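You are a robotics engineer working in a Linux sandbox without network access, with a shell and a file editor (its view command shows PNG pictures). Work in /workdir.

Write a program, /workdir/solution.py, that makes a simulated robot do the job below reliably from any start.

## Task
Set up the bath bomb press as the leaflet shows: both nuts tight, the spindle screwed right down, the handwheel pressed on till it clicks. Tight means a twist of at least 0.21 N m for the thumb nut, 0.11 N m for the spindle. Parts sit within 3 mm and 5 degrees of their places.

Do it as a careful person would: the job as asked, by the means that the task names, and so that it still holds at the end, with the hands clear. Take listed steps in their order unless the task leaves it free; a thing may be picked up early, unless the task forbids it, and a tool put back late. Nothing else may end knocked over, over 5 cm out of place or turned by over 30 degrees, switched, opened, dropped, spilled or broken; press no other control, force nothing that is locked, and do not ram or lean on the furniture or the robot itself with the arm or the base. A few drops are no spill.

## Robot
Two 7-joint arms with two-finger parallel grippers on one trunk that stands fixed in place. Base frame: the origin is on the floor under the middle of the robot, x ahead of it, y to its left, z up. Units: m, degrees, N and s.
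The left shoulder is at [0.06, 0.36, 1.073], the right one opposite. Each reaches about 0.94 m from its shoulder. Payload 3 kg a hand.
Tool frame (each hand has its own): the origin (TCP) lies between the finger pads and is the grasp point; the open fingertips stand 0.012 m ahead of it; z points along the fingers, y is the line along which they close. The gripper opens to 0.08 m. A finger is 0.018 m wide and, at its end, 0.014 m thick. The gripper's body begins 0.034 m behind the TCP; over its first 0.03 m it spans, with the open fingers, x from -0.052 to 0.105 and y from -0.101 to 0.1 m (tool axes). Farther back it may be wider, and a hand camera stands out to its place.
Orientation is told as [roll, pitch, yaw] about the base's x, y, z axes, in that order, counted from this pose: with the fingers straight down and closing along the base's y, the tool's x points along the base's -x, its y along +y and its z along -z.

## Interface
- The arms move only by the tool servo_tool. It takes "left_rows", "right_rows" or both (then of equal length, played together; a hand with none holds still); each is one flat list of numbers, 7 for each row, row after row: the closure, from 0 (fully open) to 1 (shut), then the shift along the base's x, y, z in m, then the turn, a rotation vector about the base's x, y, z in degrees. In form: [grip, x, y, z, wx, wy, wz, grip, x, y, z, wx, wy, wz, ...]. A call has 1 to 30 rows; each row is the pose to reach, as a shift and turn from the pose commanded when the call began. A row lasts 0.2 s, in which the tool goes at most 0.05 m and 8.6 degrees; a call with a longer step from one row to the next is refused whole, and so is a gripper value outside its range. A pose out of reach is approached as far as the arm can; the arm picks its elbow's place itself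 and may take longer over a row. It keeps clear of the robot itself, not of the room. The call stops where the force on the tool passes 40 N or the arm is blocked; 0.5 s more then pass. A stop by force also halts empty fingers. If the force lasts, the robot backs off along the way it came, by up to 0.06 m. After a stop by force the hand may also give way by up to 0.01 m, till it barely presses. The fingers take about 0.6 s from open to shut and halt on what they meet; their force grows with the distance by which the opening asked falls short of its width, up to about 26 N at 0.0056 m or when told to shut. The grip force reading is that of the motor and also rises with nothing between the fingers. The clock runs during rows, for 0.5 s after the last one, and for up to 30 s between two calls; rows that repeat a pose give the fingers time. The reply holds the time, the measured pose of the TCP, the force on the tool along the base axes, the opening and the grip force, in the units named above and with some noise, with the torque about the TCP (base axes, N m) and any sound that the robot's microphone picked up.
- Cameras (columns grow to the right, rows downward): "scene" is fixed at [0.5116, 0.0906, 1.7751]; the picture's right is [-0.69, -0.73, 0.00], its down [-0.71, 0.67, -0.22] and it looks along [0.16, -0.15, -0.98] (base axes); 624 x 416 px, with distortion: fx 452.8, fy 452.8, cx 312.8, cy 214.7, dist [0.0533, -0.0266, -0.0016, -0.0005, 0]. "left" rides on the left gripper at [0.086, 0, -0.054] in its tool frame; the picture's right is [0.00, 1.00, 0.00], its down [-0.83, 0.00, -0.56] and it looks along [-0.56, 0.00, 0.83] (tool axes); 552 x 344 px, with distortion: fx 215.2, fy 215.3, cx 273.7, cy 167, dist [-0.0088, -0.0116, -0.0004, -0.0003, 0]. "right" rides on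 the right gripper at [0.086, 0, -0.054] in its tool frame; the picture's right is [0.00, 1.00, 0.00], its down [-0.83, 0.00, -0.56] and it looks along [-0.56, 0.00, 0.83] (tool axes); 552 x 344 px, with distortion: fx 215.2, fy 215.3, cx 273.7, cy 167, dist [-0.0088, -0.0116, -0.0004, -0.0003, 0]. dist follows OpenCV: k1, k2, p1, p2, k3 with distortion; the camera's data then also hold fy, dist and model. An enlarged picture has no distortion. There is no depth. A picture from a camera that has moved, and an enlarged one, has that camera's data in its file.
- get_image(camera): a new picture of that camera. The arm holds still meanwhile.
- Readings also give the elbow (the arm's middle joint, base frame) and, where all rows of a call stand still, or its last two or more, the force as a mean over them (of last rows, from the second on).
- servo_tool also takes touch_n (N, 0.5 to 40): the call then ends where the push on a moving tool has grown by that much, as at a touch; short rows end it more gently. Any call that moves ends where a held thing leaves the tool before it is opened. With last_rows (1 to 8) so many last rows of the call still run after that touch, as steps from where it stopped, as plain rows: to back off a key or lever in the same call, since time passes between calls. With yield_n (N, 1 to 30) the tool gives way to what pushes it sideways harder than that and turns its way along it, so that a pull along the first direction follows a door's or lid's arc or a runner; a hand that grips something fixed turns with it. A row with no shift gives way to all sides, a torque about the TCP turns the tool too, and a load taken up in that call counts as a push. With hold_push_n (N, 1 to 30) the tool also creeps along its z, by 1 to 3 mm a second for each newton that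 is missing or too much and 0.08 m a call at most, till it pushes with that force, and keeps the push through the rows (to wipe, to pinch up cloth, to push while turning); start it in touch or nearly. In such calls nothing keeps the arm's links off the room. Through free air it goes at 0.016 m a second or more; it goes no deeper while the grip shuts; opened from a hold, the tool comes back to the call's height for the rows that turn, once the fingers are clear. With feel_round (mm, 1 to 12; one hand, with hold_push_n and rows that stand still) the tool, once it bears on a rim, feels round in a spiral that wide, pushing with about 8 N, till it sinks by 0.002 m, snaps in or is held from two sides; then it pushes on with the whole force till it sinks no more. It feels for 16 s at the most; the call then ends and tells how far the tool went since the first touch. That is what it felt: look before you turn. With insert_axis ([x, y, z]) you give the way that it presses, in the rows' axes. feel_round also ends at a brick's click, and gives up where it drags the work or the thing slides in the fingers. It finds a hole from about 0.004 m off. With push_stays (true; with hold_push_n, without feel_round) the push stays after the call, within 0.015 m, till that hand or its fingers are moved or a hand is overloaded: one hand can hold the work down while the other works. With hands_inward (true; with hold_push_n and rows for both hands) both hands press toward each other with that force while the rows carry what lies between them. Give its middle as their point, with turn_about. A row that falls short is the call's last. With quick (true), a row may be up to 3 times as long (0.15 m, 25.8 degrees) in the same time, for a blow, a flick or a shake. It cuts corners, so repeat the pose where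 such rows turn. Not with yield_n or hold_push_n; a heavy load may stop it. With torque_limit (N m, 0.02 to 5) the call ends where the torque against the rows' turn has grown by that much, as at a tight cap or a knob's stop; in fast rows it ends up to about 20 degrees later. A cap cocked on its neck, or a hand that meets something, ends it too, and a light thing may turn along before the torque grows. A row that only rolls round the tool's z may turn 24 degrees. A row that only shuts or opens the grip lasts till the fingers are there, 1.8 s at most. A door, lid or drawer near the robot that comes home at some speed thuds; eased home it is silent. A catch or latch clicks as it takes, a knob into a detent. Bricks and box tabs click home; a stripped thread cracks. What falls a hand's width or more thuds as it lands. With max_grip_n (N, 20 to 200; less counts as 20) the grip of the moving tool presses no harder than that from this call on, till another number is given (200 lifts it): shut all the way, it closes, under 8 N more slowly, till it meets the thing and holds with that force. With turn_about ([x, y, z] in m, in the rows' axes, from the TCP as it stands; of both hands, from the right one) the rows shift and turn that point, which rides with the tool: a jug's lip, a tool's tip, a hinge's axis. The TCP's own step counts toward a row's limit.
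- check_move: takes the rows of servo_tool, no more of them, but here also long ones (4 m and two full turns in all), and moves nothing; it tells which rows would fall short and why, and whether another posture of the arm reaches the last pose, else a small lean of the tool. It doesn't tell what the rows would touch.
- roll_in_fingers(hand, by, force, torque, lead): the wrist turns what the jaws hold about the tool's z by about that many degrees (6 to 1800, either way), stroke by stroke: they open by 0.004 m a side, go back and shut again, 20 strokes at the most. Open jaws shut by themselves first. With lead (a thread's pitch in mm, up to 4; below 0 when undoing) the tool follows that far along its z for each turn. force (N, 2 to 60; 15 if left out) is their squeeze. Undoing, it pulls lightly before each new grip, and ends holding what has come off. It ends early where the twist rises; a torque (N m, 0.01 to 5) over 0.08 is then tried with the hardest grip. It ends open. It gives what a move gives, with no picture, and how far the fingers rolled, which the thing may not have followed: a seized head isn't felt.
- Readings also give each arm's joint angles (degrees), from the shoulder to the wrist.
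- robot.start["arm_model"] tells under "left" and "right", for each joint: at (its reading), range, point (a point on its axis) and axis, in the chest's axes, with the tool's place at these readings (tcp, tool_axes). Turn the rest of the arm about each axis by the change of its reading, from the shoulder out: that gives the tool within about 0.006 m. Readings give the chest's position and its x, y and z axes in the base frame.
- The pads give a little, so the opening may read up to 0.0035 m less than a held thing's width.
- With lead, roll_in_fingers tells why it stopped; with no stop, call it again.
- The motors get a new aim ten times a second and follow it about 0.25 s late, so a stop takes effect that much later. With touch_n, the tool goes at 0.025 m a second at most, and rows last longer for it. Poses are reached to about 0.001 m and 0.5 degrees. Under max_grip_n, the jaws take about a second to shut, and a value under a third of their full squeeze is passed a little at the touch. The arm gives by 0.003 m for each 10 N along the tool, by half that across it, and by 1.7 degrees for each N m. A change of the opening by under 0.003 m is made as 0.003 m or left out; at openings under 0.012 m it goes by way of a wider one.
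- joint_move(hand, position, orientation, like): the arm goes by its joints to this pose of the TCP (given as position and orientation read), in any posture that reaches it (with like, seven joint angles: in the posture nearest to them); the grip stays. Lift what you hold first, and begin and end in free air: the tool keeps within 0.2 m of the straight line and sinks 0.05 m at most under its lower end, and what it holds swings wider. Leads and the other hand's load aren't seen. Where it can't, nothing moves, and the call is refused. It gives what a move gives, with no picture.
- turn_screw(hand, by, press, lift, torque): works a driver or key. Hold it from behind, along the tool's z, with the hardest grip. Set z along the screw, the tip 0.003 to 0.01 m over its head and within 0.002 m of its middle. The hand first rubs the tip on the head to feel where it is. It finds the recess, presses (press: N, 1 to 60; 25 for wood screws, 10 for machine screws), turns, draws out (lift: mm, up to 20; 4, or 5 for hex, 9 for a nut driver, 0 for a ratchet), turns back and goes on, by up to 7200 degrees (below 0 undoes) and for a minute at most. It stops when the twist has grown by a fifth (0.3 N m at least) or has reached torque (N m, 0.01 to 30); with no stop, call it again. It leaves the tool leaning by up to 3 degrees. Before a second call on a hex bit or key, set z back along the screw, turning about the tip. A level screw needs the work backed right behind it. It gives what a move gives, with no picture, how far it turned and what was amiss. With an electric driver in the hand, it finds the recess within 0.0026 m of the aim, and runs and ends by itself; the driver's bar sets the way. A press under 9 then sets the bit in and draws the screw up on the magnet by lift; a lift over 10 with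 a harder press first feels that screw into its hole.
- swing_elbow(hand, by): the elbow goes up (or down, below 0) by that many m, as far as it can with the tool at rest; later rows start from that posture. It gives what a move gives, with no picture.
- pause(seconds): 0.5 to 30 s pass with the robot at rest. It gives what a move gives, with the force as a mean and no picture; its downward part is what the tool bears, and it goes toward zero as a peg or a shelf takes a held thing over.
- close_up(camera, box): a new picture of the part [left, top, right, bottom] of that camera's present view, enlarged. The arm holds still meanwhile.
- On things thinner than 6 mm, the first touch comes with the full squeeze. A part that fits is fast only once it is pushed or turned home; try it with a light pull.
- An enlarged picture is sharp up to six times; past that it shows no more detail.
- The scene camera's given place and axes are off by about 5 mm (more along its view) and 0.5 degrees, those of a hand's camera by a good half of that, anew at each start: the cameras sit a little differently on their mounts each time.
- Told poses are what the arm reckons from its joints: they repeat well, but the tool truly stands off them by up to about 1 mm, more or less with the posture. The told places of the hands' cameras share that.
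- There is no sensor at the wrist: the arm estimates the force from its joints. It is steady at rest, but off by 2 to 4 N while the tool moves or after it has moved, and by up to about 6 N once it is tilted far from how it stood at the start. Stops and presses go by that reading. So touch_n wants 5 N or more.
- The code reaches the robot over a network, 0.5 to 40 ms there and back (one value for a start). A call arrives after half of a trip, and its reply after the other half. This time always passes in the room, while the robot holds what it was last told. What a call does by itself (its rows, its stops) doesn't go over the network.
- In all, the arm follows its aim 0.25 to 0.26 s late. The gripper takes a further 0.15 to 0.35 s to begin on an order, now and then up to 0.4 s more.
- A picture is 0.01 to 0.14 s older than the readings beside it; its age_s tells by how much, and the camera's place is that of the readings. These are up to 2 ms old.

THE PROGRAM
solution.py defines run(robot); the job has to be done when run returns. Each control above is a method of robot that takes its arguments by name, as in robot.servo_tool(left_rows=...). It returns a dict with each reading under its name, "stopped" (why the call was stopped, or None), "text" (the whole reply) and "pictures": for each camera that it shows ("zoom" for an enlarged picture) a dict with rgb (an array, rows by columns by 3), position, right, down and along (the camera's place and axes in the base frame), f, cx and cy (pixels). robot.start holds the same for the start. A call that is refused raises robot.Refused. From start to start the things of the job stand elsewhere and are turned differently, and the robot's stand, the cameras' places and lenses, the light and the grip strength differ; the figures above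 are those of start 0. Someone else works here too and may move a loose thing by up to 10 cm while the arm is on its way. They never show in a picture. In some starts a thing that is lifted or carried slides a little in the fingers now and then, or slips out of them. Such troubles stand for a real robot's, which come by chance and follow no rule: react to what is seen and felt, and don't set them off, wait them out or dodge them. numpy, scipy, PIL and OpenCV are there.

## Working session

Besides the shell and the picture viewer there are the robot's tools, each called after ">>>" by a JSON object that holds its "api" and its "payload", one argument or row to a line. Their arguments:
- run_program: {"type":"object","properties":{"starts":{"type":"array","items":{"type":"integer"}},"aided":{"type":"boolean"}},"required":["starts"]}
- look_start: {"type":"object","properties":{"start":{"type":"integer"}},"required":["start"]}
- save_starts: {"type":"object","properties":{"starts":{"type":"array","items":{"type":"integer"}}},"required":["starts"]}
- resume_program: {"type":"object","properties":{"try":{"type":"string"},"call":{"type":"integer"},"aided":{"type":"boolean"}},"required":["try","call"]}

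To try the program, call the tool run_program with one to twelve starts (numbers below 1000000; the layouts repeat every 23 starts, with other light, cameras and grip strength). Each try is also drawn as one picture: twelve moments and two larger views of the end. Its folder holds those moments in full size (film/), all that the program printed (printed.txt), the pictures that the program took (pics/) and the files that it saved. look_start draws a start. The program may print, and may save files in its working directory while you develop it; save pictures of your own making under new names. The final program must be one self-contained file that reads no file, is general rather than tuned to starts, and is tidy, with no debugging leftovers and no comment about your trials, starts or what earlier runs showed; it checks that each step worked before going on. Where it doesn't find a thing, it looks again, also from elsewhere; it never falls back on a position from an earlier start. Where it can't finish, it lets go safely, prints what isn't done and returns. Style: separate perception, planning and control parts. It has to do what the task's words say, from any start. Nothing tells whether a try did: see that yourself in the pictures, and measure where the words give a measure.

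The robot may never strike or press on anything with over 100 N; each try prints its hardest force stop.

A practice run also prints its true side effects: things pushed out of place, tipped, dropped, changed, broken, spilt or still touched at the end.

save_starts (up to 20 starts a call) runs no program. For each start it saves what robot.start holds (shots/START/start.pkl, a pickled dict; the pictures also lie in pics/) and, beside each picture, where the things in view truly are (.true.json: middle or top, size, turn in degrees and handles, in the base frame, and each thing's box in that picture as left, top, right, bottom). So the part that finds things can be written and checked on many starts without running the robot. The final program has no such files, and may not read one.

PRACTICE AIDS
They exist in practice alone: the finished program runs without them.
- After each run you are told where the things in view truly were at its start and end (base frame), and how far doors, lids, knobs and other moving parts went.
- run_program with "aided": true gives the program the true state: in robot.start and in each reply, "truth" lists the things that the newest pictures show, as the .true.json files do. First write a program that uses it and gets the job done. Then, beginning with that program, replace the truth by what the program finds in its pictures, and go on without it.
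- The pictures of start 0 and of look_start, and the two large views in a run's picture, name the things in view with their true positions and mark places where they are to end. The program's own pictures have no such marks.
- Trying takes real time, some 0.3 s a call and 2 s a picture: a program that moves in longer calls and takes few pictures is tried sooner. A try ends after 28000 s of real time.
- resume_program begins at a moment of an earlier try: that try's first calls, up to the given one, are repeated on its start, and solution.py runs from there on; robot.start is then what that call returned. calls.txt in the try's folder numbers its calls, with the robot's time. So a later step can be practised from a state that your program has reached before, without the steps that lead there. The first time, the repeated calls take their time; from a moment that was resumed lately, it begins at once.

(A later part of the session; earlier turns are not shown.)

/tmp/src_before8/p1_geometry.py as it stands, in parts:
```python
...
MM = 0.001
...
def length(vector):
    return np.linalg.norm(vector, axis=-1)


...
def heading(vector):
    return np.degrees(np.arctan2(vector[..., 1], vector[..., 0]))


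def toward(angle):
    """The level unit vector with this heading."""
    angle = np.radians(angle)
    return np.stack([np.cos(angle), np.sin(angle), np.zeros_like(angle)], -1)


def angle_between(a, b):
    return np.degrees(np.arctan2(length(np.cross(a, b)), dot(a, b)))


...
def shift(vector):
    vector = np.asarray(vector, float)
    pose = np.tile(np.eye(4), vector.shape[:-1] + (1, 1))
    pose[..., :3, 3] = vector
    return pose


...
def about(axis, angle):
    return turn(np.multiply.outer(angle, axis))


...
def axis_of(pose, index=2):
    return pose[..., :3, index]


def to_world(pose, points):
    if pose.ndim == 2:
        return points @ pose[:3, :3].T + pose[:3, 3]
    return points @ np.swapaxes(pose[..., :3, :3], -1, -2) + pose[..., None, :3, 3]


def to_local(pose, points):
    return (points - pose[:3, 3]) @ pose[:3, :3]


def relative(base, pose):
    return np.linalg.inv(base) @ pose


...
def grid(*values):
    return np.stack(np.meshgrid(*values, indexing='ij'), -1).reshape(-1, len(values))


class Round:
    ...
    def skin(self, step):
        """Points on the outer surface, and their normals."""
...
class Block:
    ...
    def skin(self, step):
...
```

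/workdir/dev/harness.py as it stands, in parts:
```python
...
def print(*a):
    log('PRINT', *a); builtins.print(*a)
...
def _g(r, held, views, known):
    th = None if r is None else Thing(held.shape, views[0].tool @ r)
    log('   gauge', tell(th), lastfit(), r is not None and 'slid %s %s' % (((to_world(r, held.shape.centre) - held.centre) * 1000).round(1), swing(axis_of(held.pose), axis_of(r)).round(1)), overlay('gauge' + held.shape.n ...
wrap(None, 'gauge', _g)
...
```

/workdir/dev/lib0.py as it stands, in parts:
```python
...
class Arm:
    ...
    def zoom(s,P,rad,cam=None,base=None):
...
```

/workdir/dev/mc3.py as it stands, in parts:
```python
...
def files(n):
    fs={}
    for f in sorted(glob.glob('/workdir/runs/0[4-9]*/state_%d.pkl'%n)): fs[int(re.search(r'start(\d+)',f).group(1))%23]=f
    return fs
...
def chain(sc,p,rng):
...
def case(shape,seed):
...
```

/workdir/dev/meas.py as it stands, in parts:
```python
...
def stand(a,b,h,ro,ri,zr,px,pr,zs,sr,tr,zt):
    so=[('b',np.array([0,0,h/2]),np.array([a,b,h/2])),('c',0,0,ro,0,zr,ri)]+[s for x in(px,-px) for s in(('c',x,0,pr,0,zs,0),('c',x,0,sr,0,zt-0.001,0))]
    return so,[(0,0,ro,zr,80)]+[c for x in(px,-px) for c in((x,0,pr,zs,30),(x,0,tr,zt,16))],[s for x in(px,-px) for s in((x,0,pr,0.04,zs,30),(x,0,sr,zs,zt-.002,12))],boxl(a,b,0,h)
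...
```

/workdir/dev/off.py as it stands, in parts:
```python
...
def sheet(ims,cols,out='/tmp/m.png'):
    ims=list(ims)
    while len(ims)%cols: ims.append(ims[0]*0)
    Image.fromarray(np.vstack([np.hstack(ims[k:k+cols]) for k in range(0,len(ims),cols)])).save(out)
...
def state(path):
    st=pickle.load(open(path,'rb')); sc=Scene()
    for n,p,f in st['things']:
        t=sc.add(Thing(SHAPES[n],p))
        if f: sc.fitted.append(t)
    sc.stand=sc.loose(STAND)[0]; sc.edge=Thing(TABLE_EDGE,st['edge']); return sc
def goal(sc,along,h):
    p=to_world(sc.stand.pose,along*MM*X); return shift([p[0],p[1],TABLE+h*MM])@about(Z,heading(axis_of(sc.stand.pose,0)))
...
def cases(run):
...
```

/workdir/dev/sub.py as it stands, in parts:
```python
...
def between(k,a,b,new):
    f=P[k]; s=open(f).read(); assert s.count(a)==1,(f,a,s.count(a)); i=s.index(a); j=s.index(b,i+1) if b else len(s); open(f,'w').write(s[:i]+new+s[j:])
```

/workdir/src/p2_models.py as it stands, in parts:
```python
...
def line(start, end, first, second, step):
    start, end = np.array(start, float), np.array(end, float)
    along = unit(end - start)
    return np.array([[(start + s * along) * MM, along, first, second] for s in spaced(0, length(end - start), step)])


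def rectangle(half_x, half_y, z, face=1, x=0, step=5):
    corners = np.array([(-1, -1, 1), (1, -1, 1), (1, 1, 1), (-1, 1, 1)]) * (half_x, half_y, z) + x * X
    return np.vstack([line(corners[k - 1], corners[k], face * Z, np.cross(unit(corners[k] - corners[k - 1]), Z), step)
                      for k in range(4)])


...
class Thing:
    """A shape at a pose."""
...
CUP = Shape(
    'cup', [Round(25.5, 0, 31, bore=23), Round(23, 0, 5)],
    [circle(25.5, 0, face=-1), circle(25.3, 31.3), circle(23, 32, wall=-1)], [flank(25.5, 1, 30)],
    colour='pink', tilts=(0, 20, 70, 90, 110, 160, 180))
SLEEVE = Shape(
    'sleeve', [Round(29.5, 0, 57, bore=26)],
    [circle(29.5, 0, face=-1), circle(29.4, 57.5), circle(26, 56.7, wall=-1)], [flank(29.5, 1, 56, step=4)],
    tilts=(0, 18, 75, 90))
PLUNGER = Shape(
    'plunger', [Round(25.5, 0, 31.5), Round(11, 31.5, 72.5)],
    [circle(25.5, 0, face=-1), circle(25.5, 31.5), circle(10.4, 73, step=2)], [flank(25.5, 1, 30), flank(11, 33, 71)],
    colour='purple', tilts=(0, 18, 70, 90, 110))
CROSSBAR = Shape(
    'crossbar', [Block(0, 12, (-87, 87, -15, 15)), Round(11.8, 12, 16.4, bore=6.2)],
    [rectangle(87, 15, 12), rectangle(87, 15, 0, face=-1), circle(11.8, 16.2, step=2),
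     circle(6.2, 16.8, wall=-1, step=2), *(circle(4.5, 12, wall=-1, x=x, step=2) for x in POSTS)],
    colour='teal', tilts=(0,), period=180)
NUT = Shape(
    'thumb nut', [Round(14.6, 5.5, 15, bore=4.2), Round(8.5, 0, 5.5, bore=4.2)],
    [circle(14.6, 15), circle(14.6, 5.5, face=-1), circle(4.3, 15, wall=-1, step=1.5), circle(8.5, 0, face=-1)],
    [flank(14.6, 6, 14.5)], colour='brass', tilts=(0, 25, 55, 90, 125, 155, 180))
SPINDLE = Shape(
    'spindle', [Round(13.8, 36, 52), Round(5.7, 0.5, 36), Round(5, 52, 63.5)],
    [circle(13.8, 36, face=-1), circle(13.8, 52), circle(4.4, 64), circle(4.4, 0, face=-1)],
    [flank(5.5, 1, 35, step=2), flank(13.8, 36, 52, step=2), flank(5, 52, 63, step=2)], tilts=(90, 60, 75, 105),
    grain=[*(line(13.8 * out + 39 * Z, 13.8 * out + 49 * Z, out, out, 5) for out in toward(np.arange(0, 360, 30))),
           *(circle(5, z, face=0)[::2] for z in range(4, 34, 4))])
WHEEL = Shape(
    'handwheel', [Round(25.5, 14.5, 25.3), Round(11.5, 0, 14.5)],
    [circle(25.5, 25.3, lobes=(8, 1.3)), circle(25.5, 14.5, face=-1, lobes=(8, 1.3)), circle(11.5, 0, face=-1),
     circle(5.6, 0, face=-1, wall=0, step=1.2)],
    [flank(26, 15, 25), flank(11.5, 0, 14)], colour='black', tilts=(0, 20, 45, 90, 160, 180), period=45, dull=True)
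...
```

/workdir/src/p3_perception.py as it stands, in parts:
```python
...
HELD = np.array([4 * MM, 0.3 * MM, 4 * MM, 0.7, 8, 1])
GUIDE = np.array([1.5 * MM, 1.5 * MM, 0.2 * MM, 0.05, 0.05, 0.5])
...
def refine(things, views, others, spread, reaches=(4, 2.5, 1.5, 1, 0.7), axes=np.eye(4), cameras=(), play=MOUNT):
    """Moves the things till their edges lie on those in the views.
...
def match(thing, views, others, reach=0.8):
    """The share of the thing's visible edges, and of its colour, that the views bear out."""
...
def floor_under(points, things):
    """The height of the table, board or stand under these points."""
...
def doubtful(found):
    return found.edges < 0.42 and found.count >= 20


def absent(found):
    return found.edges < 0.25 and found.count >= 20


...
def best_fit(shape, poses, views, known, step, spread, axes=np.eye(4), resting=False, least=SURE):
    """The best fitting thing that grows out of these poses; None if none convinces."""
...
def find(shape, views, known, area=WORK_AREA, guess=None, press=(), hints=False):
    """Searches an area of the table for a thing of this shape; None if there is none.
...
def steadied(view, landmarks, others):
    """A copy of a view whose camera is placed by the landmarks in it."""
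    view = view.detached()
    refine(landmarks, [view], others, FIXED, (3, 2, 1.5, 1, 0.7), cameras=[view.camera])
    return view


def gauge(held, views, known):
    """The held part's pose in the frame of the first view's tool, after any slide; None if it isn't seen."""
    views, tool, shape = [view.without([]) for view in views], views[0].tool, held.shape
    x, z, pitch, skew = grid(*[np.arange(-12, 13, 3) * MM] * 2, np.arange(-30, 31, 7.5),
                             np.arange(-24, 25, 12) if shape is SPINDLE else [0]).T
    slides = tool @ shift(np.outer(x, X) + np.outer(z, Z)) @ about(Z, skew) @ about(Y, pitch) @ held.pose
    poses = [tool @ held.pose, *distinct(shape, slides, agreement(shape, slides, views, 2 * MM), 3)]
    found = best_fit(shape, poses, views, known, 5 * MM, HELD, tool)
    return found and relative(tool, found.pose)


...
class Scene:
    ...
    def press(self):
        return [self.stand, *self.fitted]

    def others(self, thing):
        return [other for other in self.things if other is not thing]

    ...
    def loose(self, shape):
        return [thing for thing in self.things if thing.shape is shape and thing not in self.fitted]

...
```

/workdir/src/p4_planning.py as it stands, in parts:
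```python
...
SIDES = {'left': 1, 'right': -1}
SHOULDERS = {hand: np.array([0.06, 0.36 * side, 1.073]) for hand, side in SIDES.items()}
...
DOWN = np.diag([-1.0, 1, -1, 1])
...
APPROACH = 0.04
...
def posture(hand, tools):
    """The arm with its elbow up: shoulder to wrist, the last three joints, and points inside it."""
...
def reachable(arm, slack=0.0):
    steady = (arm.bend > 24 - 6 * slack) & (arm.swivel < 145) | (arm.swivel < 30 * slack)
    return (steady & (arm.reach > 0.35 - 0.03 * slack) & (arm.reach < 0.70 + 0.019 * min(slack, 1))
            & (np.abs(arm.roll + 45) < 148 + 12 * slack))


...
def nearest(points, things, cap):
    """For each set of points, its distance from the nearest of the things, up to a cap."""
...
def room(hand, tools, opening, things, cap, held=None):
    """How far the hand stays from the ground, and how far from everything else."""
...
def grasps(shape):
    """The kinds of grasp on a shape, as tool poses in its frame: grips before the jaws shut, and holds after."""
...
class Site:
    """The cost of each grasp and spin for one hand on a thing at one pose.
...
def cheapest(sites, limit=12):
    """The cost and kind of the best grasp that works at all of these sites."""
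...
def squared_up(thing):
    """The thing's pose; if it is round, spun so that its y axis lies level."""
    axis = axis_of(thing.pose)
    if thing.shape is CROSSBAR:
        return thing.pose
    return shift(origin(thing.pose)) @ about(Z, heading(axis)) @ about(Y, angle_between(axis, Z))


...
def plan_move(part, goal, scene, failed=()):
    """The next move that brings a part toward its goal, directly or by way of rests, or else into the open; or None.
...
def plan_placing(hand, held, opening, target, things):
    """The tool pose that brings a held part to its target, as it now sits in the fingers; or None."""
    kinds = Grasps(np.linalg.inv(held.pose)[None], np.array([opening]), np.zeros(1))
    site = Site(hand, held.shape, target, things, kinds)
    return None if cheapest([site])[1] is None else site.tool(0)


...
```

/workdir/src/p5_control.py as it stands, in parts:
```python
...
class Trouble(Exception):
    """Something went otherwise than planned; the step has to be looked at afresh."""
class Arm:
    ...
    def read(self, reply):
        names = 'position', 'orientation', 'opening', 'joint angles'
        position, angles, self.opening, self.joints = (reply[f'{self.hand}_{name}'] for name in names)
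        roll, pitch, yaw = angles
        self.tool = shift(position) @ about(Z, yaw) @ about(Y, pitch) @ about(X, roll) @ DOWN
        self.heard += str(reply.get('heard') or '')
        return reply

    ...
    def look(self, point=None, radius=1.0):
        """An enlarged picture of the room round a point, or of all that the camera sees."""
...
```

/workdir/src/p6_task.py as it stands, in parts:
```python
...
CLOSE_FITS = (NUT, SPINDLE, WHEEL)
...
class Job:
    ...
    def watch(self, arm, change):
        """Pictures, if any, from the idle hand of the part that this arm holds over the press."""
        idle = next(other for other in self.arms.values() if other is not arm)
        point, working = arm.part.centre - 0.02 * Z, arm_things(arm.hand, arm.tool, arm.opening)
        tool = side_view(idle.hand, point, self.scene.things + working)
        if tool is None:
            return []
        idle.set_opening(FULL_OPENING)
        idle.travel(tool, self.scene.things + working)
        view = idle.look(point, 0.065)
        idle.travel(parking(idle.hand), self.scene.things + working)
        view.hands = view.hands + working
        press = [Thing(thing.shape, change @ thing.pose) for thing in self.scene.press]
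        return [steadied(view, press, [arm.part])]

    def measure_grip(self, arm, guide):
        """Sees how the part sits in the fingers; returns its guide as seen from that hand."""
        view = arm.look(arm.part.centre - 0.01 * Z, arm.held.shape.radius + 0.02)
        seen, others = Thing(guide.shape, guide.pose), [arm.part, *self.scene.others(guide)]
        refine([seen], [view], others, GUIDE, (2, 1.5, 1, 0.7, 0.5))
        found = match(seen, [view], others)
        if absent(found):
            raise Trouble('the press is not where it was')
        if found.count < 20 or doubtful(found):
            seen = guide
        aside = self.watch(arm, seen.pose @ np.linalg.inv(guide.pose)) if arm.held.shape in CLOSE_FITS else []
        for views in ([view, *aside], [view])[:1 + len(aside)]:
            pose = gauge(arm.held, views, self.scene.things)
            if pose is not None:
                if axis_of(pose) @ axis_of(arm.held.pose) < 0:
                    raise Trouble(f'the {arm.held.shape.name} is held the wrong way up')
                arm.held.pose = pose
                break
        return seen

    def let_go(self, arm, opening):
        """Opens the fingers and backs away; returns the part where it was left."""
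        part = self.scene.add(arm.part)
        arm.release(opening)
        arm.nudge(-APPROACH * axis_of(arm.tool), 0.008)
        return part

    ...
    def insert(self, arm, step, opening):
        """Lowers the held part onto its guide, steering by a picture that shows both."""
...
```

```bash
cd /workdir && ls runs/062_start64/film && cat > dev/ends.py <<'E'
import sys,glob,cv2,numpy as np
ims=[]
for d in sorted(glob.glob('/workdir/runs/%s_start*'%sys.argv[1])):
    im=cv2.resize(cv2.imread(sorted(glob.glob(d+'/pics/*zoom.png'))[int(sys.argv[2]) if len(sys.argv)>2 else -1]),(552,344))[::-1,::-1].copy()
    cv2.putText(im,d.split('_')[-1],(5,20),0,.7,(0,0,255),2); ims.append(im)
while len(ims)%3: ims.append(ims[0]*0)
cv2.imwrite('/tmp/m.png',np.vstack([np.hstack(ims[k:k+3]) for k in range(0,len(ims),3)]))
E
python3 dev/ends.py 062; grep -h -B8 -A3 "cannot be fitted" runs/062_start68/log.txt | cut -c1-220; echo; grep -h -B4 -A5 "press is not where" runs/062_start74/log.txt | cut -c1-220; echo; grep -h -B12 -A5 "has been moved" runs/062_start81/log.txt | cut -c1-220;  grep -h -B2 -A2 "force passed" runs/062_start81/log.txt | cut -c1-260
```

```text
00_0s.png
01_43s.png
02_80s.png
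03_157s.png
04_228s.png
05_316s.png
06_450s.png
07_699s.png
08_926s.png
09_1168s.png
10_1417s.png
11_1606s.png
  299/ 347 #179     creep touched True p [0.6648 0.0732 0.8068] lean 0.4 open 0.0589 bottom 20.7 short [-0.6 -0.2 -3.7]
  310/ 356 #187    refit True sleeve [0.6648 0.074  0.789 ] t0 e0.87 c1.00 n396 o38
  310/ 356 #187   sits True [0.8883 0.4819 0.3984]
  310/ 356 #187 DONE 2
  327/ 369 #195    find  plunger [0.8796 0.2672 0.7823] t16 e0.73 c1.00 n346 o39
  327/ 371 #195   plan plunger left cost 3.3 lean 44 w22/32 final True
  339/ 379 #199    refine in pick plunger [0.8789 0.2671 0.7826] t16 by [-0.7 -0.2  0.3] e0.78 c0.96 n163 o40 [array([-0.32, -0.4 , -0.11,  0.05, -0.03,  0.  ]), array([-0.45,  0.11, -0.54, -0.01, -0.04, -0.  ])]
  344/ 383 #201     take p [0.88   0.2645 0.8088] lean 44.0 open 0.0211 bottom 7.8
  345/ 385 #202 PRINT Trouble: the plunger cannot be fitted as it is held.
  369/ 420 #210      . servo_tool {'touch_n': 7} stopped in row 10 (left hand): force changed by as much as was asked; cp now lies on the row's line, as far along as the tool got
  369/ 420 #210     creep touched True p [0.8356 0.3209 0.8143] lean 60.2 open 0.0211 bottom 12.2 short [-0.3 -1.2 -6. ]
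  388/ 435 #220    refit True stand [0.6638 0.0726 0.8226] t0 e0.80 c0.75 n723 o41

  293/ 345 #162   plan sleeve left cost 0.1 lean 11 w59/69 final True
  299/ 349 #167    refine in pick sleeve [0.7708 0.4674 0.7744] t11 by [-0.   0.3  0.3] e0.85 c1.00 n198 o35 [array([ 0.52,  0.24, -0.18, -0.  ,  0.01, -0.02]), array([ 0.02,  0.14, -0.13,  0.01,  0.01,  0.  ])]
  304/ 354 #169     take p [0.7704 0.4708 0.7916] lean 11.2 open 0.0586 bottom 6.5
  316/ 369 #174    refine in measure_grip cup [0.6644 0.017  0.7704] t0 by [ 0.6  0.1 -0. ] e0.14 c0.27 n77 o36 
  316/ 369 #174 PRINT Trouble: the press is not where it was.
  327/ 385 #179      . servo_tool {'touch_n': 7} stopped in row 3 (left hand): force changed by as much as was asked; cp now lies on the row's line, as far along as the tool got
  327/ 385 #179     creep touched True p [0.6885 0.2551 0.8187] lean 0.2 open 0.0577 bottom 32.7 short [  0.3  -0.1 -26.6]
  340/ 396 #187    refit True stand [0.6648 0.017  0.8222] t0 e0.76 c0.72 n821 o37
  340/ 396 #187   find_stand fitted 1
  349/ 404 #193    find  sleeve [0.6857 0.257  0.7788] t0 e0.80 c1.00 n398 o38

  392/ 482 #227 DONE 4
  402/ 490 #234    find  thumb nut [ 0.6112 -0.2574  0.7482] t2 e0.85 c0.76 n162 o47
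  402/ 491 #234   plan thumb nut right cost 0.2 lean 2 w29/39 final True
  407/ 495 #238    refine in pick thumb nut [ 0.6113 -0.2574  0.7483] t2 by [0.1 0.  0. ] e0.86 c0.74 n81 o48 [array([-0.17, -0.05, -0.02,  0.  , -0.01, -0.  ]), array([-0.08,  0.01, -0.07, -0.  , -0.01,  0.  ])]
  412/ 498 #240     take p [ 0.6117 -0.2572  0.7574] lean 1.5 open 0.0292 bottom 0.8
  416/ 503 #242      . servo_tool {} heard: thud | stopped in row 9 (right hand): the held thing left the tool; cp is now the measured one
  416/ 503 #242 PRINT Trouble: the thumb nut slipped out of the fingers.
  430/ 516 #252    refit True stand [ 0.6691 -0.0203  0.8232] t0 e0.76 c0.77 n522 o49
  430/ 516 #252   find_stand fitted 4
  442/ 525 #259    find  thumb nut [ 0.6964 -0.1538  0.7577] t0 e0.84 c0.95 n161 o50
  442/ 526 #259   plan thumb nut right cost 0.2 lean 0 w29/39 final True
  447/ 530 #263    refine in pick thumb nut [ 0.6964 -0.1538  0.7577] t0 by [-0. -0.  0.] e0.03 c0.00 n80 o51 [array([-0.1 , -0.12, -0.06,  0.01, -0.01, -0.  ]), array([-0.15,  0.04,  0.  , -0.01, -0.01,  0.  ])]
  447/ 530 #263 PRINT Trouble: the thumb nut has been moved.
  461/ 541 #272    refit True stand [ 0.6695 -0.0202  0.8231] t0 e0.71 c0.73 n455 o52
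  461/ 541 #272   find_stand fitted 4
  473/ 550 #280    find thumb nut None e0.03 c0.00 n161 o53
  490/ 563 #291    find  thumb nut [ 0.6695 -0.2162  0.7586] t2 e0.75 c0.98 n244 o54
  499/ 570 #297    find  thumb nut [ 0.6697 -0.216   0.758 ] t1 e0.85 c0.99 n162 o55
  148/ 227 #88   stand_slide [-0.01  -0.015  0.   ]
  167/ 240 #94    refit True stand [ 0.679  -0.0095  0.8231] t0 e0.80 c0.89 n228 o25
  171/ 243 #96      . servo_tool {'touch_n': 9} stopped in row 7 (right hand): force passed its limit at 40 N (the readings are from after the stop); cp is now the measured one
  171/ 243 #96     creep touched True p [0.6733 0.019  0.7661] lean 0.3 open 0.0198 short [-0.2 -1.2 -2.3]
  187/ 258 #108    refit True stand [ 0.6693 -0.0201  0.8233] t0 e0.82 c0.74 n851 o26
```

View /tmp/m.png

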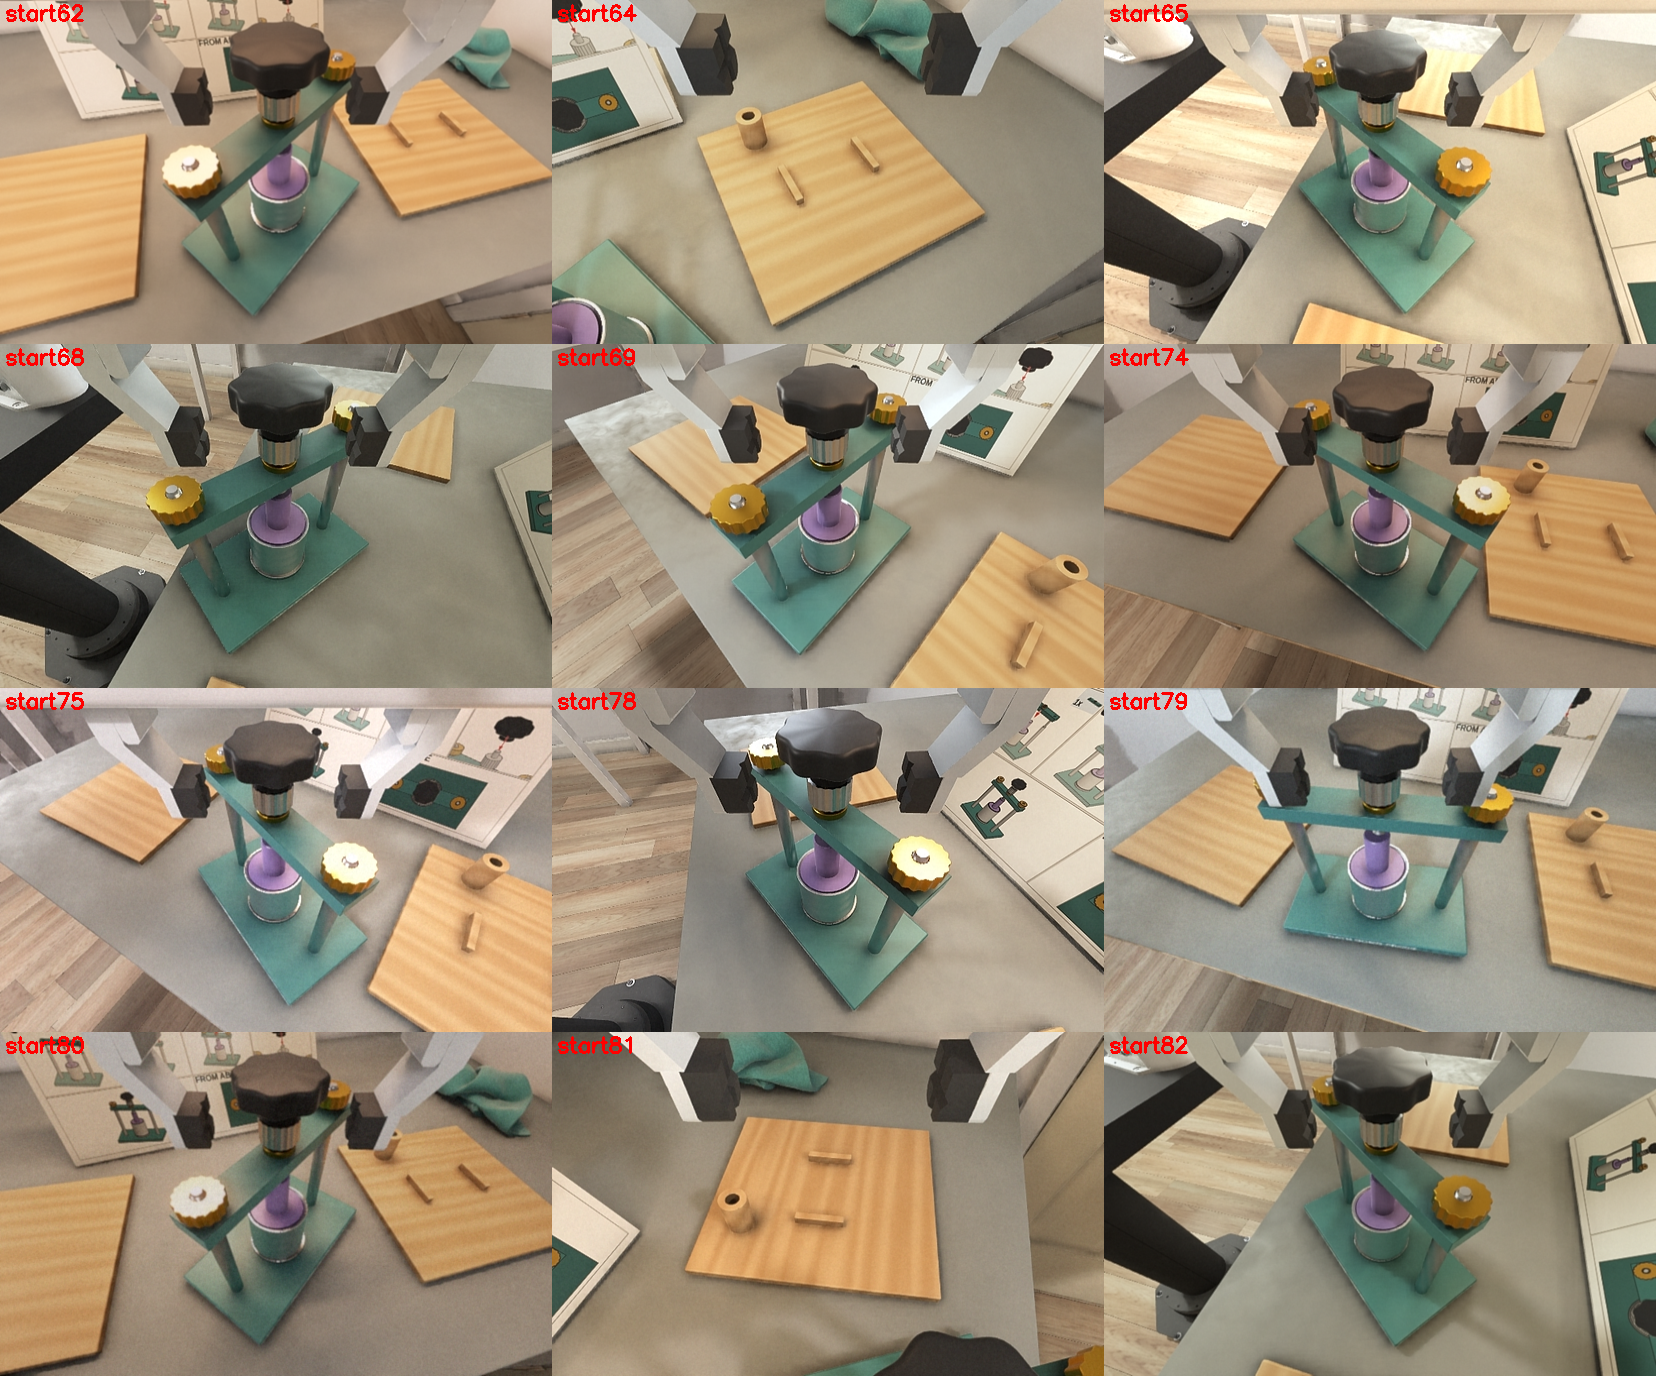

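```bash
cd /workdir && python3 -c "
import cv2,numpy as np,glob
r=lambda s,p,k=-1: cv2.imread(sorted(glob.glob('runs/062_start%d/%s'%(s,p)))[k])
ims=[r(64,'o*refitstand.jpg')[::-1,:1104][:,::-1],r(81,'o*refitstand.jpg')[::-1,:1104][:,::-1],np.hstack([r(74,'o035*')[:,:552],r(74,'o036*')])]
cv2.imwrite('/tmp/m.png',np.vstack(ims))"
cat > /tmp/a.py <<'E'
import sys; sys.path.insert(0,'dev')
from off import *
C=cases('062_start68')
c=[c for c in C if c['o']==39][0]
r=find(c['S'],c['V'](),c['K'],*c['args'])
sc=state('runs/062_start68/state_2.pkl'); p=sc.loose(PLUNGER)[0]; p.pose=r.pose
g=goal(sc,0,46); m=plan_move(p,g,sc)
held=Thing(PLUNGER,m.twist@relative(m.pick,p.pose))
for d in ([0,0,0],[1,0,0],[-1,0,0],[0,1,0],[0,-1,0],[0,0,1],[0,0,-1]):
    h=Thing(PLUNGER,shift(np.array(d)*MM)@held.pose)
    t=plan_placing(m.hand,h,m.opening,g,sc.others(p))
    print(d,None if t is None else (angle_between(axis_of(t),-Z),heading(axis_of(t)),room(m.hand,t[None],m.opening,sc.others(p),0.012),posture(m.hand,t)[:4]))
E
python3 /tmp/a.py; sed -n '/#220/,/DONE 3/p' runs/062_start68/log.txt | cut -c1-200
```

```text
[0, 0, 0] None
[1, 0, 0] (np.float64(59.99999999999999), np.float64(-50.31482152045395), (array([0.012]), array([0.0018])), (np.float64(0.5224582393318629), np.float64(133.75684786637515), np.float64(32.91501206236427), np.float64(27.76490776952471)))
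[-1, 0, 0] None
[0, 1, 0] None
[0, -1, 0] None
[0, 0, 1] (np.float64(59.99999999999999), np.float64(-50.31482152045395), (array([0.012]), array([0.0022])), (np.float64(0.5218966791108777), np.float64(133.6286450213867), np.float64(32.86177034456444), np.float64(27.878145565373472)))
[0, 0, -1] None
  388/ 435 #220    refit True stand [0.6638 0.0726 0.8226] t0 e0.80 c0.75 n723 o41
  388/ 435 #220   find_stand fitted 2
  399/ 445 #227    find plunger None e0.31 c0.75 n223 o42
  412/ 455 #235    find  plunger [0.8007 0.4005 0.7868] t0 e0.71 c0.95 n523 o43
  419/ 462 #239    find  plunger [0.8005 0.4009 0.7872] t0 e0.77 c0.97 n341 o44
  419/ 463 #239   plan plunger left cost 0.0 lean 0 w22/32 final True
  424/ 466 #243    refine in pick plunger [0.8006 0.401  0.7872] t0 by [ 0.2  0.1 -0.1] e0.74 c0.99 n169 o45 [array([-0.3 ,  0.04,  0.  ,  0.01, -0.02,  0.  ]), array([ 0.11, -0.14, -0.07,  0.01,  0.0
  429/ 470 #245     take p [0.8002 0.4008 0.8103] lean 0.3 open 0.0218 bottom 10.9
  442/ 488 #251     creep touched False p [0.6635 0.074  0.8909] lean 0.3 open 0.0218 bottom 91.5 short [ 0.4 -0.3  0.5]
  442/ 488 #252    refine in measure_grip sleeve [0.6646 0.0742 0.789 ] t0 by [ 0.2  0.8 -0. ] e0.73 c1.00 n134 o46 
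  442/ 488 #252    gauge plunger [0.6642 0.0735 0.8674] t0 e0.82 c1.00 n157 slid [-0.2  0.3  0.4] [-0.4  0.5 -0. ] o47
  448/ 496 #256     creep touched False p [0.6634 0.0746 0.8462] lean 0.2 open 0.0218 bottom 46.5 short [ 0.4  0.2 -3.5]
  461/ 508 #264    refit True plunger [0.664  0.0745 0.8227] t0 e0.80 c0.99 n251 o48
  461/ 508 #264   sits True [1.7371 0.4287 0.3638]
  461/ 508 #264 DONE 3
```

View /tmp/m.png

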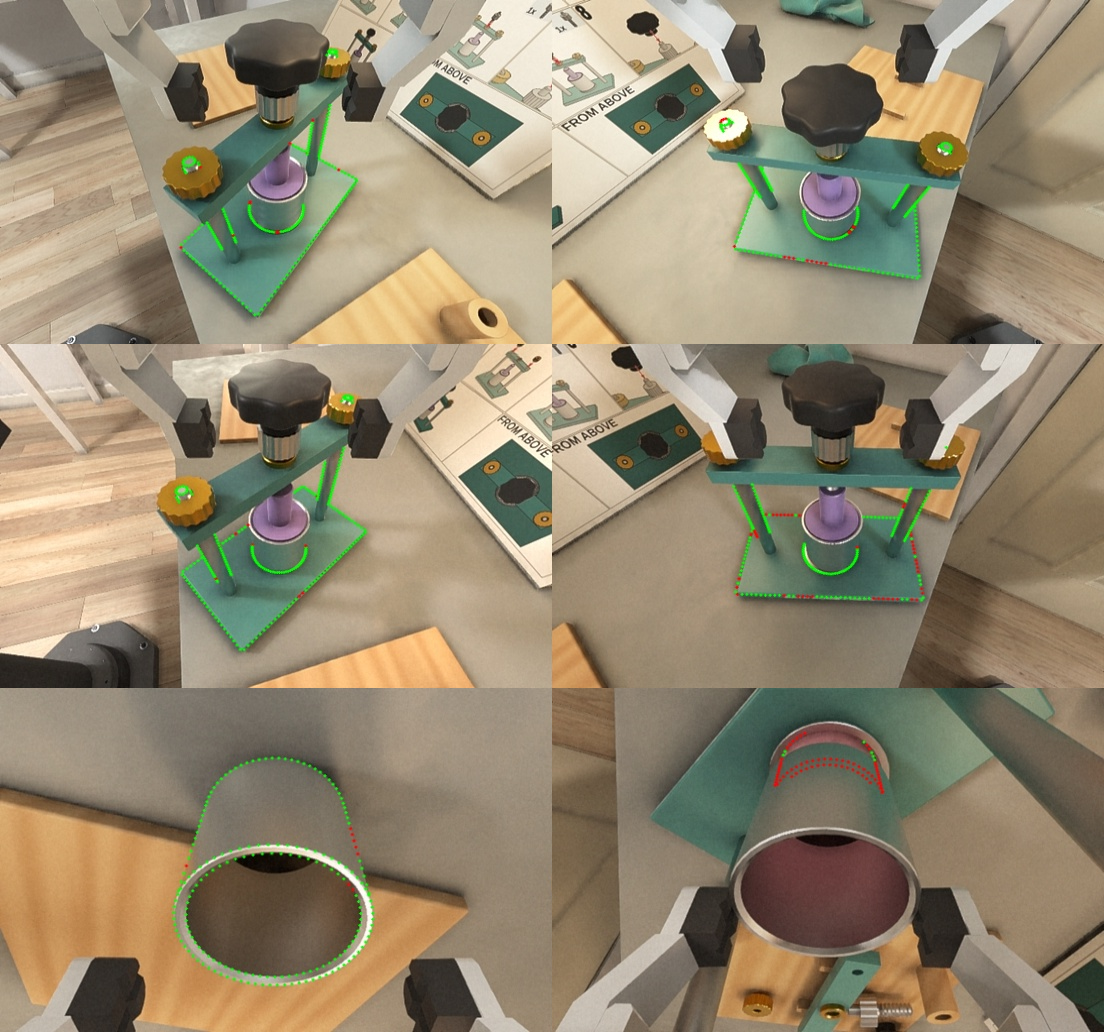

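```bash
cd /workdir && mkdir -p versions && cp -r src versions/src_062 && cat > /tmp/e.py <<'E'
import sys; sys.path.insert(0,'dev'); from sub import *
sub(3,'''    """The held part's pose in the frame of the first view's tool, after any slide; None if it isn't seen."""''','''    """The part that the first view's hand holds, as it sits after any slide; None if it isn't seen."""''')
sub(3,"""    found = best_fit(shape, poses, views, known, 5 * MM, HELD, tool)
    return found and relative(tool, found.pose)
""","""    return best_fit(shape, poses, views, known, 5 * MM, HELD, tool)
""")
between(6,"    def measure_grip(self, arm, guide):","    def let_go",'''    def measure_grip(self, arm, guide):
        """Sees how the part sits in the fingers; returns its guide as seen from that hand."""
        view = arm.look(arm.part.centre - 0.01 * Z, arm.held.shape.radius + 0.02)
        part = gauge(arm.held, [view], self.scene.things) or arm.part
        seen, others = Thing(guide.shape, guide.pose), [part, *self.scene.others(guide)]
        refine([seen], [view], others, GUIDE, (2, 1.5, 1, 0.7, 0.5))
        found = match(seen, [view], others)
        if absent(found):
            raise Trouble('the press is not where it was')
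        if found.count < 20 or doubtful(found):
            seen = guide
        if part.shape in CLOSE_FITS and (aside := self.watch(arm, seen.pose @ np.linalg.inv(guide.pose))):
            part = gauge(arm.held, [view, aside], self.scene.things) or part
        if axis_of(part.pose) @ axis_of(arm.part.pose) < 0:
            raise Trouble(f'the {part.shape.name} is held the wrong way up')
        arm.held.pose = relative(view.tool, part.pose)
        return seen

''')
sub(6,'''        """Pictures, if any, from the idle hand of the part that this arm holds over the press."""''','''        """A picture from the idle hand of the part that this arm holds over the press; None if it has no room."""''')
sub(6,"""        if tool is None:
            return []
        idle.set_opening""","""        if tool is None:
            return None
        idle.set_opening""")
sub(6,"        return [steadied(view, press, [arm.part])]","        return steadied(view, press, [arm.part])")
sub('h',"""    th = None if r is None else Thing(held.shape, views[0].tool @ r)
""","""    th = r; r = th and relative(views[0].tool, th.pose)
""")
E
python3 /tmp/e.py; cat > /tmp/a.py <<'E'
import sys; B=sys.argv[1:]; sys.argv=sys.argv[:1]
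exec(open('dev/mc3.py').read())
def top(sc,p,txt,extra=()):
    im=np.full((420,420,3),255,np.uint8); c=p.centre
    f=lambda P:np.stack([210-(P[:,1]-c[1])*1000,210-(P[:,0]-c[0])*1000],1).round().astype(np.int32)
    for t in [*sc.things,*extra]:
        for s in t.shape.solids:
            h=cv2.convexHull(f(to_world(t.pose,s.skin(0.004 if t.shape.radius<.15 else .05)[0]))); cv2.polylines(im,[h],True,(255,0,0) if t is p else (0,0,255) if t in extra else (0,0,0),1,cv2.LINE_AA)
    e=f(to_world(sc.edge.pose,np.array([[0,-1,0],[0,1,0.]]))); cv2.line(im,tuple(e[0].tolist()),tuple(e[1].tolist()),(0,160,0))
    cv2.putText(im,txt,(3,14),0,.42,(0,0,255)); cv2.rectangle(im,(0,0),(419,419),(128,128,128)); return im
ims=[]
for seed in (430,480,500,595,623,637,667,708,728):
    shape=[SPINDLE,NUT,WHEEL,SPINDLE,CUP,SPINDLE,SLEEVE,NUT,PLUNGER,WHEEL,CROSSBAR][seed%11]
    k,sc,p,rng,txt=case(shape,seed); ims.append(top(sc,p,txt)); print(txt)
sheet(ims,3)
E
sed -i "s#runs/0\[4-9\]\*/state_%d.pkl'%n))#runs/0[4-9]*/state_%d.pkl'%n)) if not os.environ.get('OLD') else sorted(f for f in glob.glob('/workdir/runs/0[4-9]*/state_%d.pkl'%n) if f.split('/')[-2]<os.environ['OLD'])#" dev/mc3.py; OLD=060 python3 /tmp/a.py
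```

```text
thumb nut L2 [ 0.665 -0.051  0.76 ] y-147 t180
thumb nut L13 [ 0.623 -0.038  0.748] y-55 t180
spindle L11 [ 0.808 -0.016  0.765] y116 t76
thumb nut L14 [ 0.616 -0.01   0.768] y-104 t102
thumb nut L0 [ 0.767 -0.124  0.768] y-115 t102
crossbar L6 [ 0.699 -0.154  0.76 ] y-5 t0
thumb nut L9 [ 0.724 -0.078  0.76 ] y34 t0
cup L7 [ 0.738 -0.062  0.778] y-107 t90
handwheel L12 [ 0.787 -0.014  0.765] y170 t180
```

View /tmp/m.png

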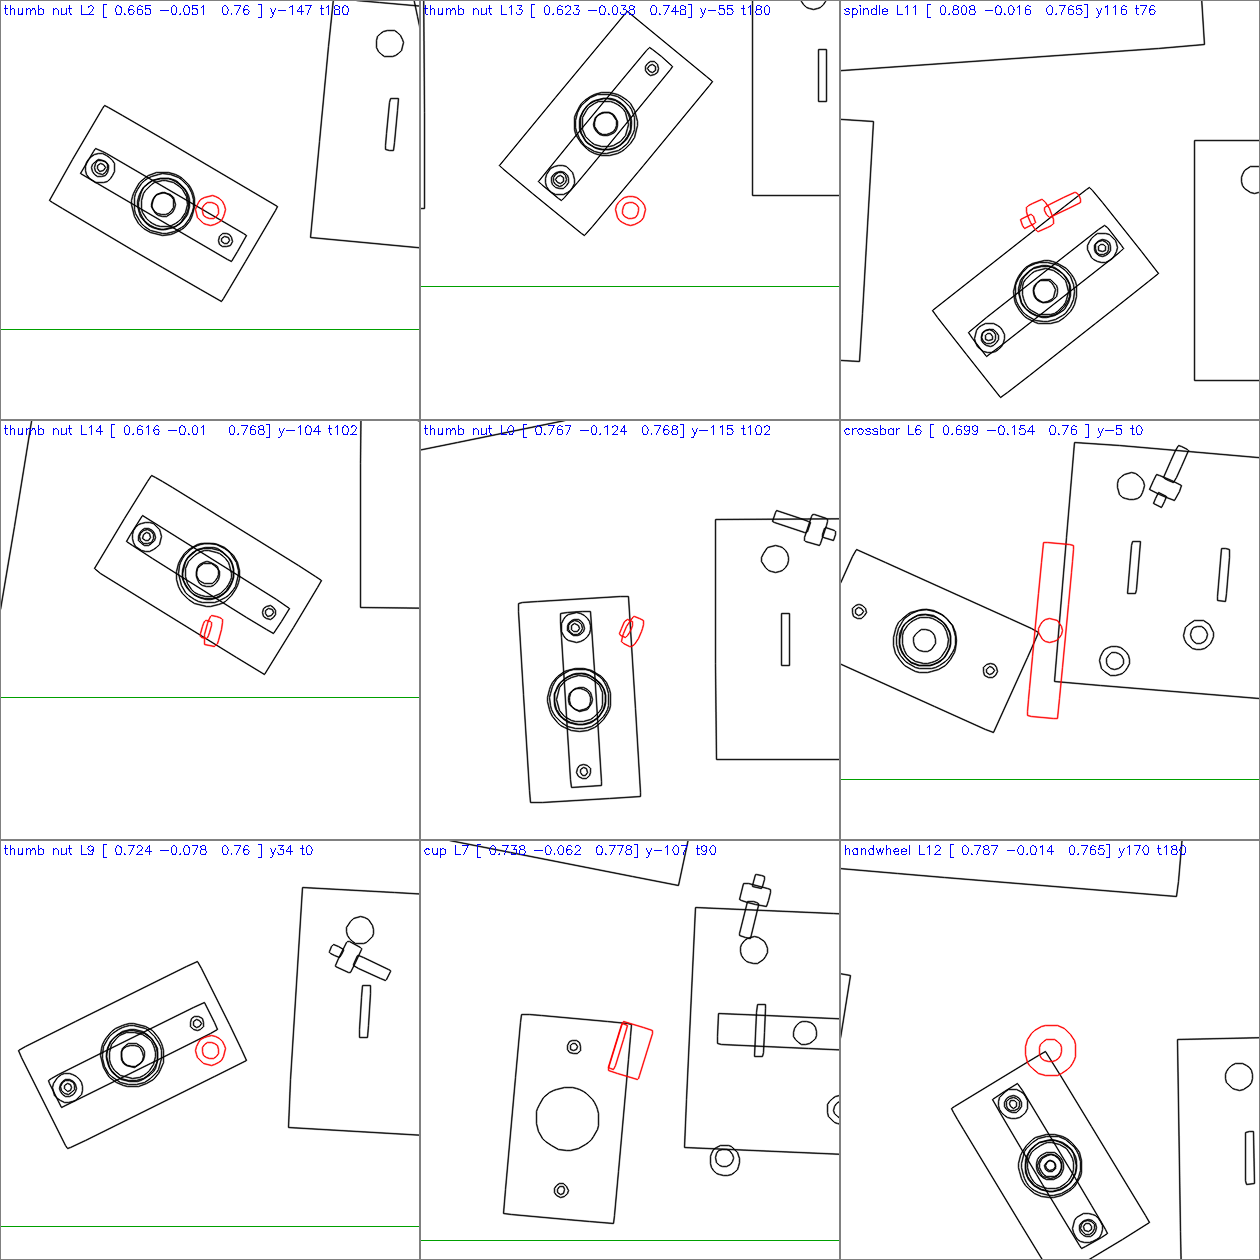

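```bash
cd /workdir && for d in runs/0[3-9]*; do if grep -q "Not done" $d/printed.txt 2>/dev/null; then x=$(grep -c "rng\|random" <(grep "^EXTRA=" $d/solution.py)); echo "$d inj=$x: $(grep Trouble $d/printed.txt | tail -1) $(grep -h 'find  ' $d/log.txt 2>/dev/null | tail -1 | cut -c18-70)"; fi; done; ls -d runs/0[3-9]* | wc -l; cat runs/0[4-9]*/printed.txt | grep -c "slipped out"
```

```text
runs/030_start0 inj=1: Trouble: there is no way to take the thumb nut.   find  thumb nut [ 0.7629 -0.1479  0.7478] t177 ERR 
runs/030_start6 inj=1: Trouble: there is no way to take the handwheel.   find  handwheel [ 0.8165 -0.5755  0.7677] t89 ERR [
runs/030_start7 inj=1: Trouble: the handwheel did not click.   find  handwheel [ 0.6956 -0.0668  0.7503] t20 ERR [
runs/031_start1 inj=1: Trouble: the right arm stopped: stopped in row 3 (right hand): the arm was blocked; the commanded pose is now the measured one.   find  crossbar [ 0.7582 -0.1747  0.7687] t1 ERR [0.
runs/035_start1 inj=0: Trouble: the right arm stopped: stopped in row 2 (right hand): the arm was blocked (forearm on something outside); the commanded pose is now the measured one.   find  spindle [ 0.8651 -0.0747  0.7652] t90 ERR [ 0
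runs/038_start12 inj=0: Trouble: there is no way to take the spindle. 
runs/038_start13 inj=0: Trouble: there is no way to take the spindle. 
runs/039_start12 inj=0: Trouble: there is no way to take the spindle.   find  spindle [ 0.9002 -0.1409  0.7542] t90 ERR [0.
runs/039_start13 inj=0: Trouble: the plunger slipped out of the fingers.   find  plunger [0.758  0.1571 0.7655] t90 ERR [-1.  
runs/039_start15 inj=0: Trouble: the spindle has been moved.   find  spindle [ 0.6865 -0.3437  0.7624] t89 ERR [-0
runs/045_start25 inj=0: Trouble: there is no clear path for the right arm.   find  thumb nut [ 0.6752 -0.2857  0.7571] t2 ERR [0
runs/046_start31 inj=0: Trouble: the right arm stopped: stopped in row 17 (right hand): the arm was blocked (forearm on something outside); the commanded pose is now the measured one.   find  stand [0.7468 0.0875 0.8217] t0 ERR [-1.2 -0.
runs/047_start47 inj=0: Trouble: there is no way to take the spindle.   find  spindle [ 0.7903 -0.0798  0.762 ] t90 ERR [ 1
runs/055_start20 inj=0: Trouble: there is no way to take the spindle. 
runs/055_start77 inj=0: Trouble: there is no clear path for the right arm. 
runs/060_start45 inj=0: Trouble: there is no way to take the plunger.   find  plunger [0.9299 0.2649 0.7653] t90 e0.77 c1.0
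runs/060_start64 inj=0: Trouble: the thumb nut would not go in.   find  thumb nut [ 0.7283 -0.2754  0.7572] t2 e0.84 
123
47
```

```bash
cd /workdir && grep -l "crack" runs/0[4-9]*/log.txt | head; cat > dev/shove_try.py <<'E'
import sys; B=sys.argv[1:]; sys.argv=sys.argv[:1]
exec(open('/workdir/dev/mc3.py').read())
def can_take(part, things, limit=12):
    return any(cheapest([Site(hand, part.shape, squared_up(part), things, grasps(part.shape))], limit)[1] is not None for hand in SIDES)
def plan_shove(part, scene):
    others, skin = scene.others(part), to_world(part.pose, part.shape.skin)
    yaw, lean, roll = grid(np.arange(0, 360, 20), (0, 20, 40, 55, 70), np.arange(0, 360, 30)).T
    turns = about(Z, yaw) @ about(Y, -lean) @ DOWN @ about(Z, roll) @ shift(-6 * MM * Z)
    for distance, bearing in grid((0.025, 0.05, 0.08), np.arange(0, 360, 20)):
        way = toward(bearing); slides = np.outer(np.linspace(0.2, 1, 5), distance * way)
        if nearest(skin + 3 * MM * Z + slides[:, None], others, 0.01).min() < 0: continue
        end = Thing(part.shape, shift(slides[-1]) @ part.pose)
        end.pose = shift((floor_under(skin + slides[-1], others).max() - skin[:, 2].min()) * Z) @ end.pose
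        if to_local(scene.edge.pose, end.centre)[0] < min(0.06, to_local(scene.edge.pose, part.centre)[0]): continue
        tip = part.centre + (((skin - part.centre) @ way).min() - 0.018) * way
        tip[2] = skin[:, 2].min() + 0.014
        for hand in SIDES:
            tools = shift(tip) @ turns
            for change, things in ((np.zeros(3), scene.things), *((s, others) for s in slides[::-1]), (None, scene.things)):
                if len(tools):
                    t = tools @ shift(-APPROACH * Z) if change is None else shift(change) @ tools
                    ok = reachable(posture(hand, t), 0.85)
                    if ok.any(): ok[ok] = np.min(room(hand, t[ok], 0, things, 0.01), 0) > 1.5 * MM
                    tools = tools[ok]
            if len(tools):
                if can_take(end, others, 6): return hand, min(tools, key=lambda t: axis_of(t)[2]), slides[-1], end
                break
if B:
  for seed in range(int(B[0]),int(B[1])):
    shape=[SPINDLE,NUT,WHEEL,SPINDLE,CUP,NUT,SLEEVE,NUT,PLUNGER,WHEEL,CROSSBAR][seed%11]
    k,sc,p,rng,txt=case(shape,seed)
    if can_take(p,sc.others(p)): continue
    t=time.time(); r=plan_shove(p,sc); d=min(length((p.centre-s)[:2]) for s in SHOULDERS.values())
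    print(seed,txt,'d%.2f'%d,'st',(to_local(sc.stand.pose,p.centre)[:2]*1000).round(),r and (r[0],round(angle_between(axis_of(r[1]),-Z)),r[2]),'%.0fs'%(time.time()-t),chain(sc,p,rng)[0],flush=True)
E
(timeout 560 python3 dev/shove_try.py 0 900 > /tmp/s1.txt &  timeout 560 python3 dev/shove_try.py 1000 1900 > /tmp/s2.txt; wait); cat /tmp/s1.txt /tmp/s2.txt | grep False; cat /tmp/s1.txt /tmp/s2.txt | grep -c True; tail -qn1 /tmp/s1.txt /tmp/s2.txt
```

```text
170 thumb nut L18 [ 0.788 -0.008  0.748] y170 t180 d0.81 st [-115.   13.] None 7s False
188 thumb nut L9 [0.78  0.04  0.747] y-24 t0 d0.79 st [-10.  72.] None 12s False
197 crossbar L21 [ 0.672 -0.092  0.748] y180 t0 d0.67 st [ 17. -87.] ('right', 0, array([-0.025,  0.   ,  0.   ])) 1s False
230 crossbar L1 [ 0.785 -0.187  0.758] y-3 t0 d0.75 st [ 146. -177.] ('left', 40, array([0.0235, 0.0086, 0.    ])) 0s False
238 thumb nut L14 [ 0.719 -0.08   0.756] y58 t102 d0.72 st [37. 79.] ('right', 20, array([-0.025 , -0.0433,  0.    ])) 32s False
252 crossbar L9 [ 0.83 -0.07  0.76] y-68 t0 d0.82 st [111.  68.] ('right', 20, array([0.04  , 0.0693, 0.    ])) 6s False
1033 crossbar L19 [ 0.747 -0.026  0.76 ] y15 t0 d0.76 st [103. -31.] ('right', 20, array([-0.0192,  0.0161,  0.    ])) 2s False
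1112 thumb nut L4 [ 0.718 -0.002  0.768] y43 t102 d0.75 st [-47.   9.] None 9s False
1138 thumb nut L9 [ 0.726 -0.05   0.768] y126 t102 d0.73 st [ 47. -16.] None 9s False
1176 crossbar L18 [ 0.723 -0.073  0.76 ] y-143 t0 d0.72 st [-30.  49.] None 11s False
1208 handwheel L15 [0.632 0.002 0.779] y-10 t97 d0.67 st [ 41. -34.] None 19s False
1239 thumb nut L18 [ 0.744 -0.101  0.756] y-169 t102 d0.73 st [-40.  83.] ('right', 20, array([0.025, 0.   , 0.   ])) 2s False
1304 sleeve L12 [0.788 0.013 0.782] y151 t90 d0.81 st [-120.   26.] ('left', 40, array([-0.0192, -0.0161,  0.    ])) 3s False
7
252 crossbar L9 [ 0.83 -0.07  0.76] y-68 t0 d0.82 st [111.  68.] ('right', 20, array([0.04  , 0.0693, 0.    ])) 6s False
1304 sleeve L12 [0.788 0.013 0.782] y151 t90 d0.81 st [-120.   26.] ('left', 40, array([-0.0192, -0.0161,  0.    ])) 3s False
```

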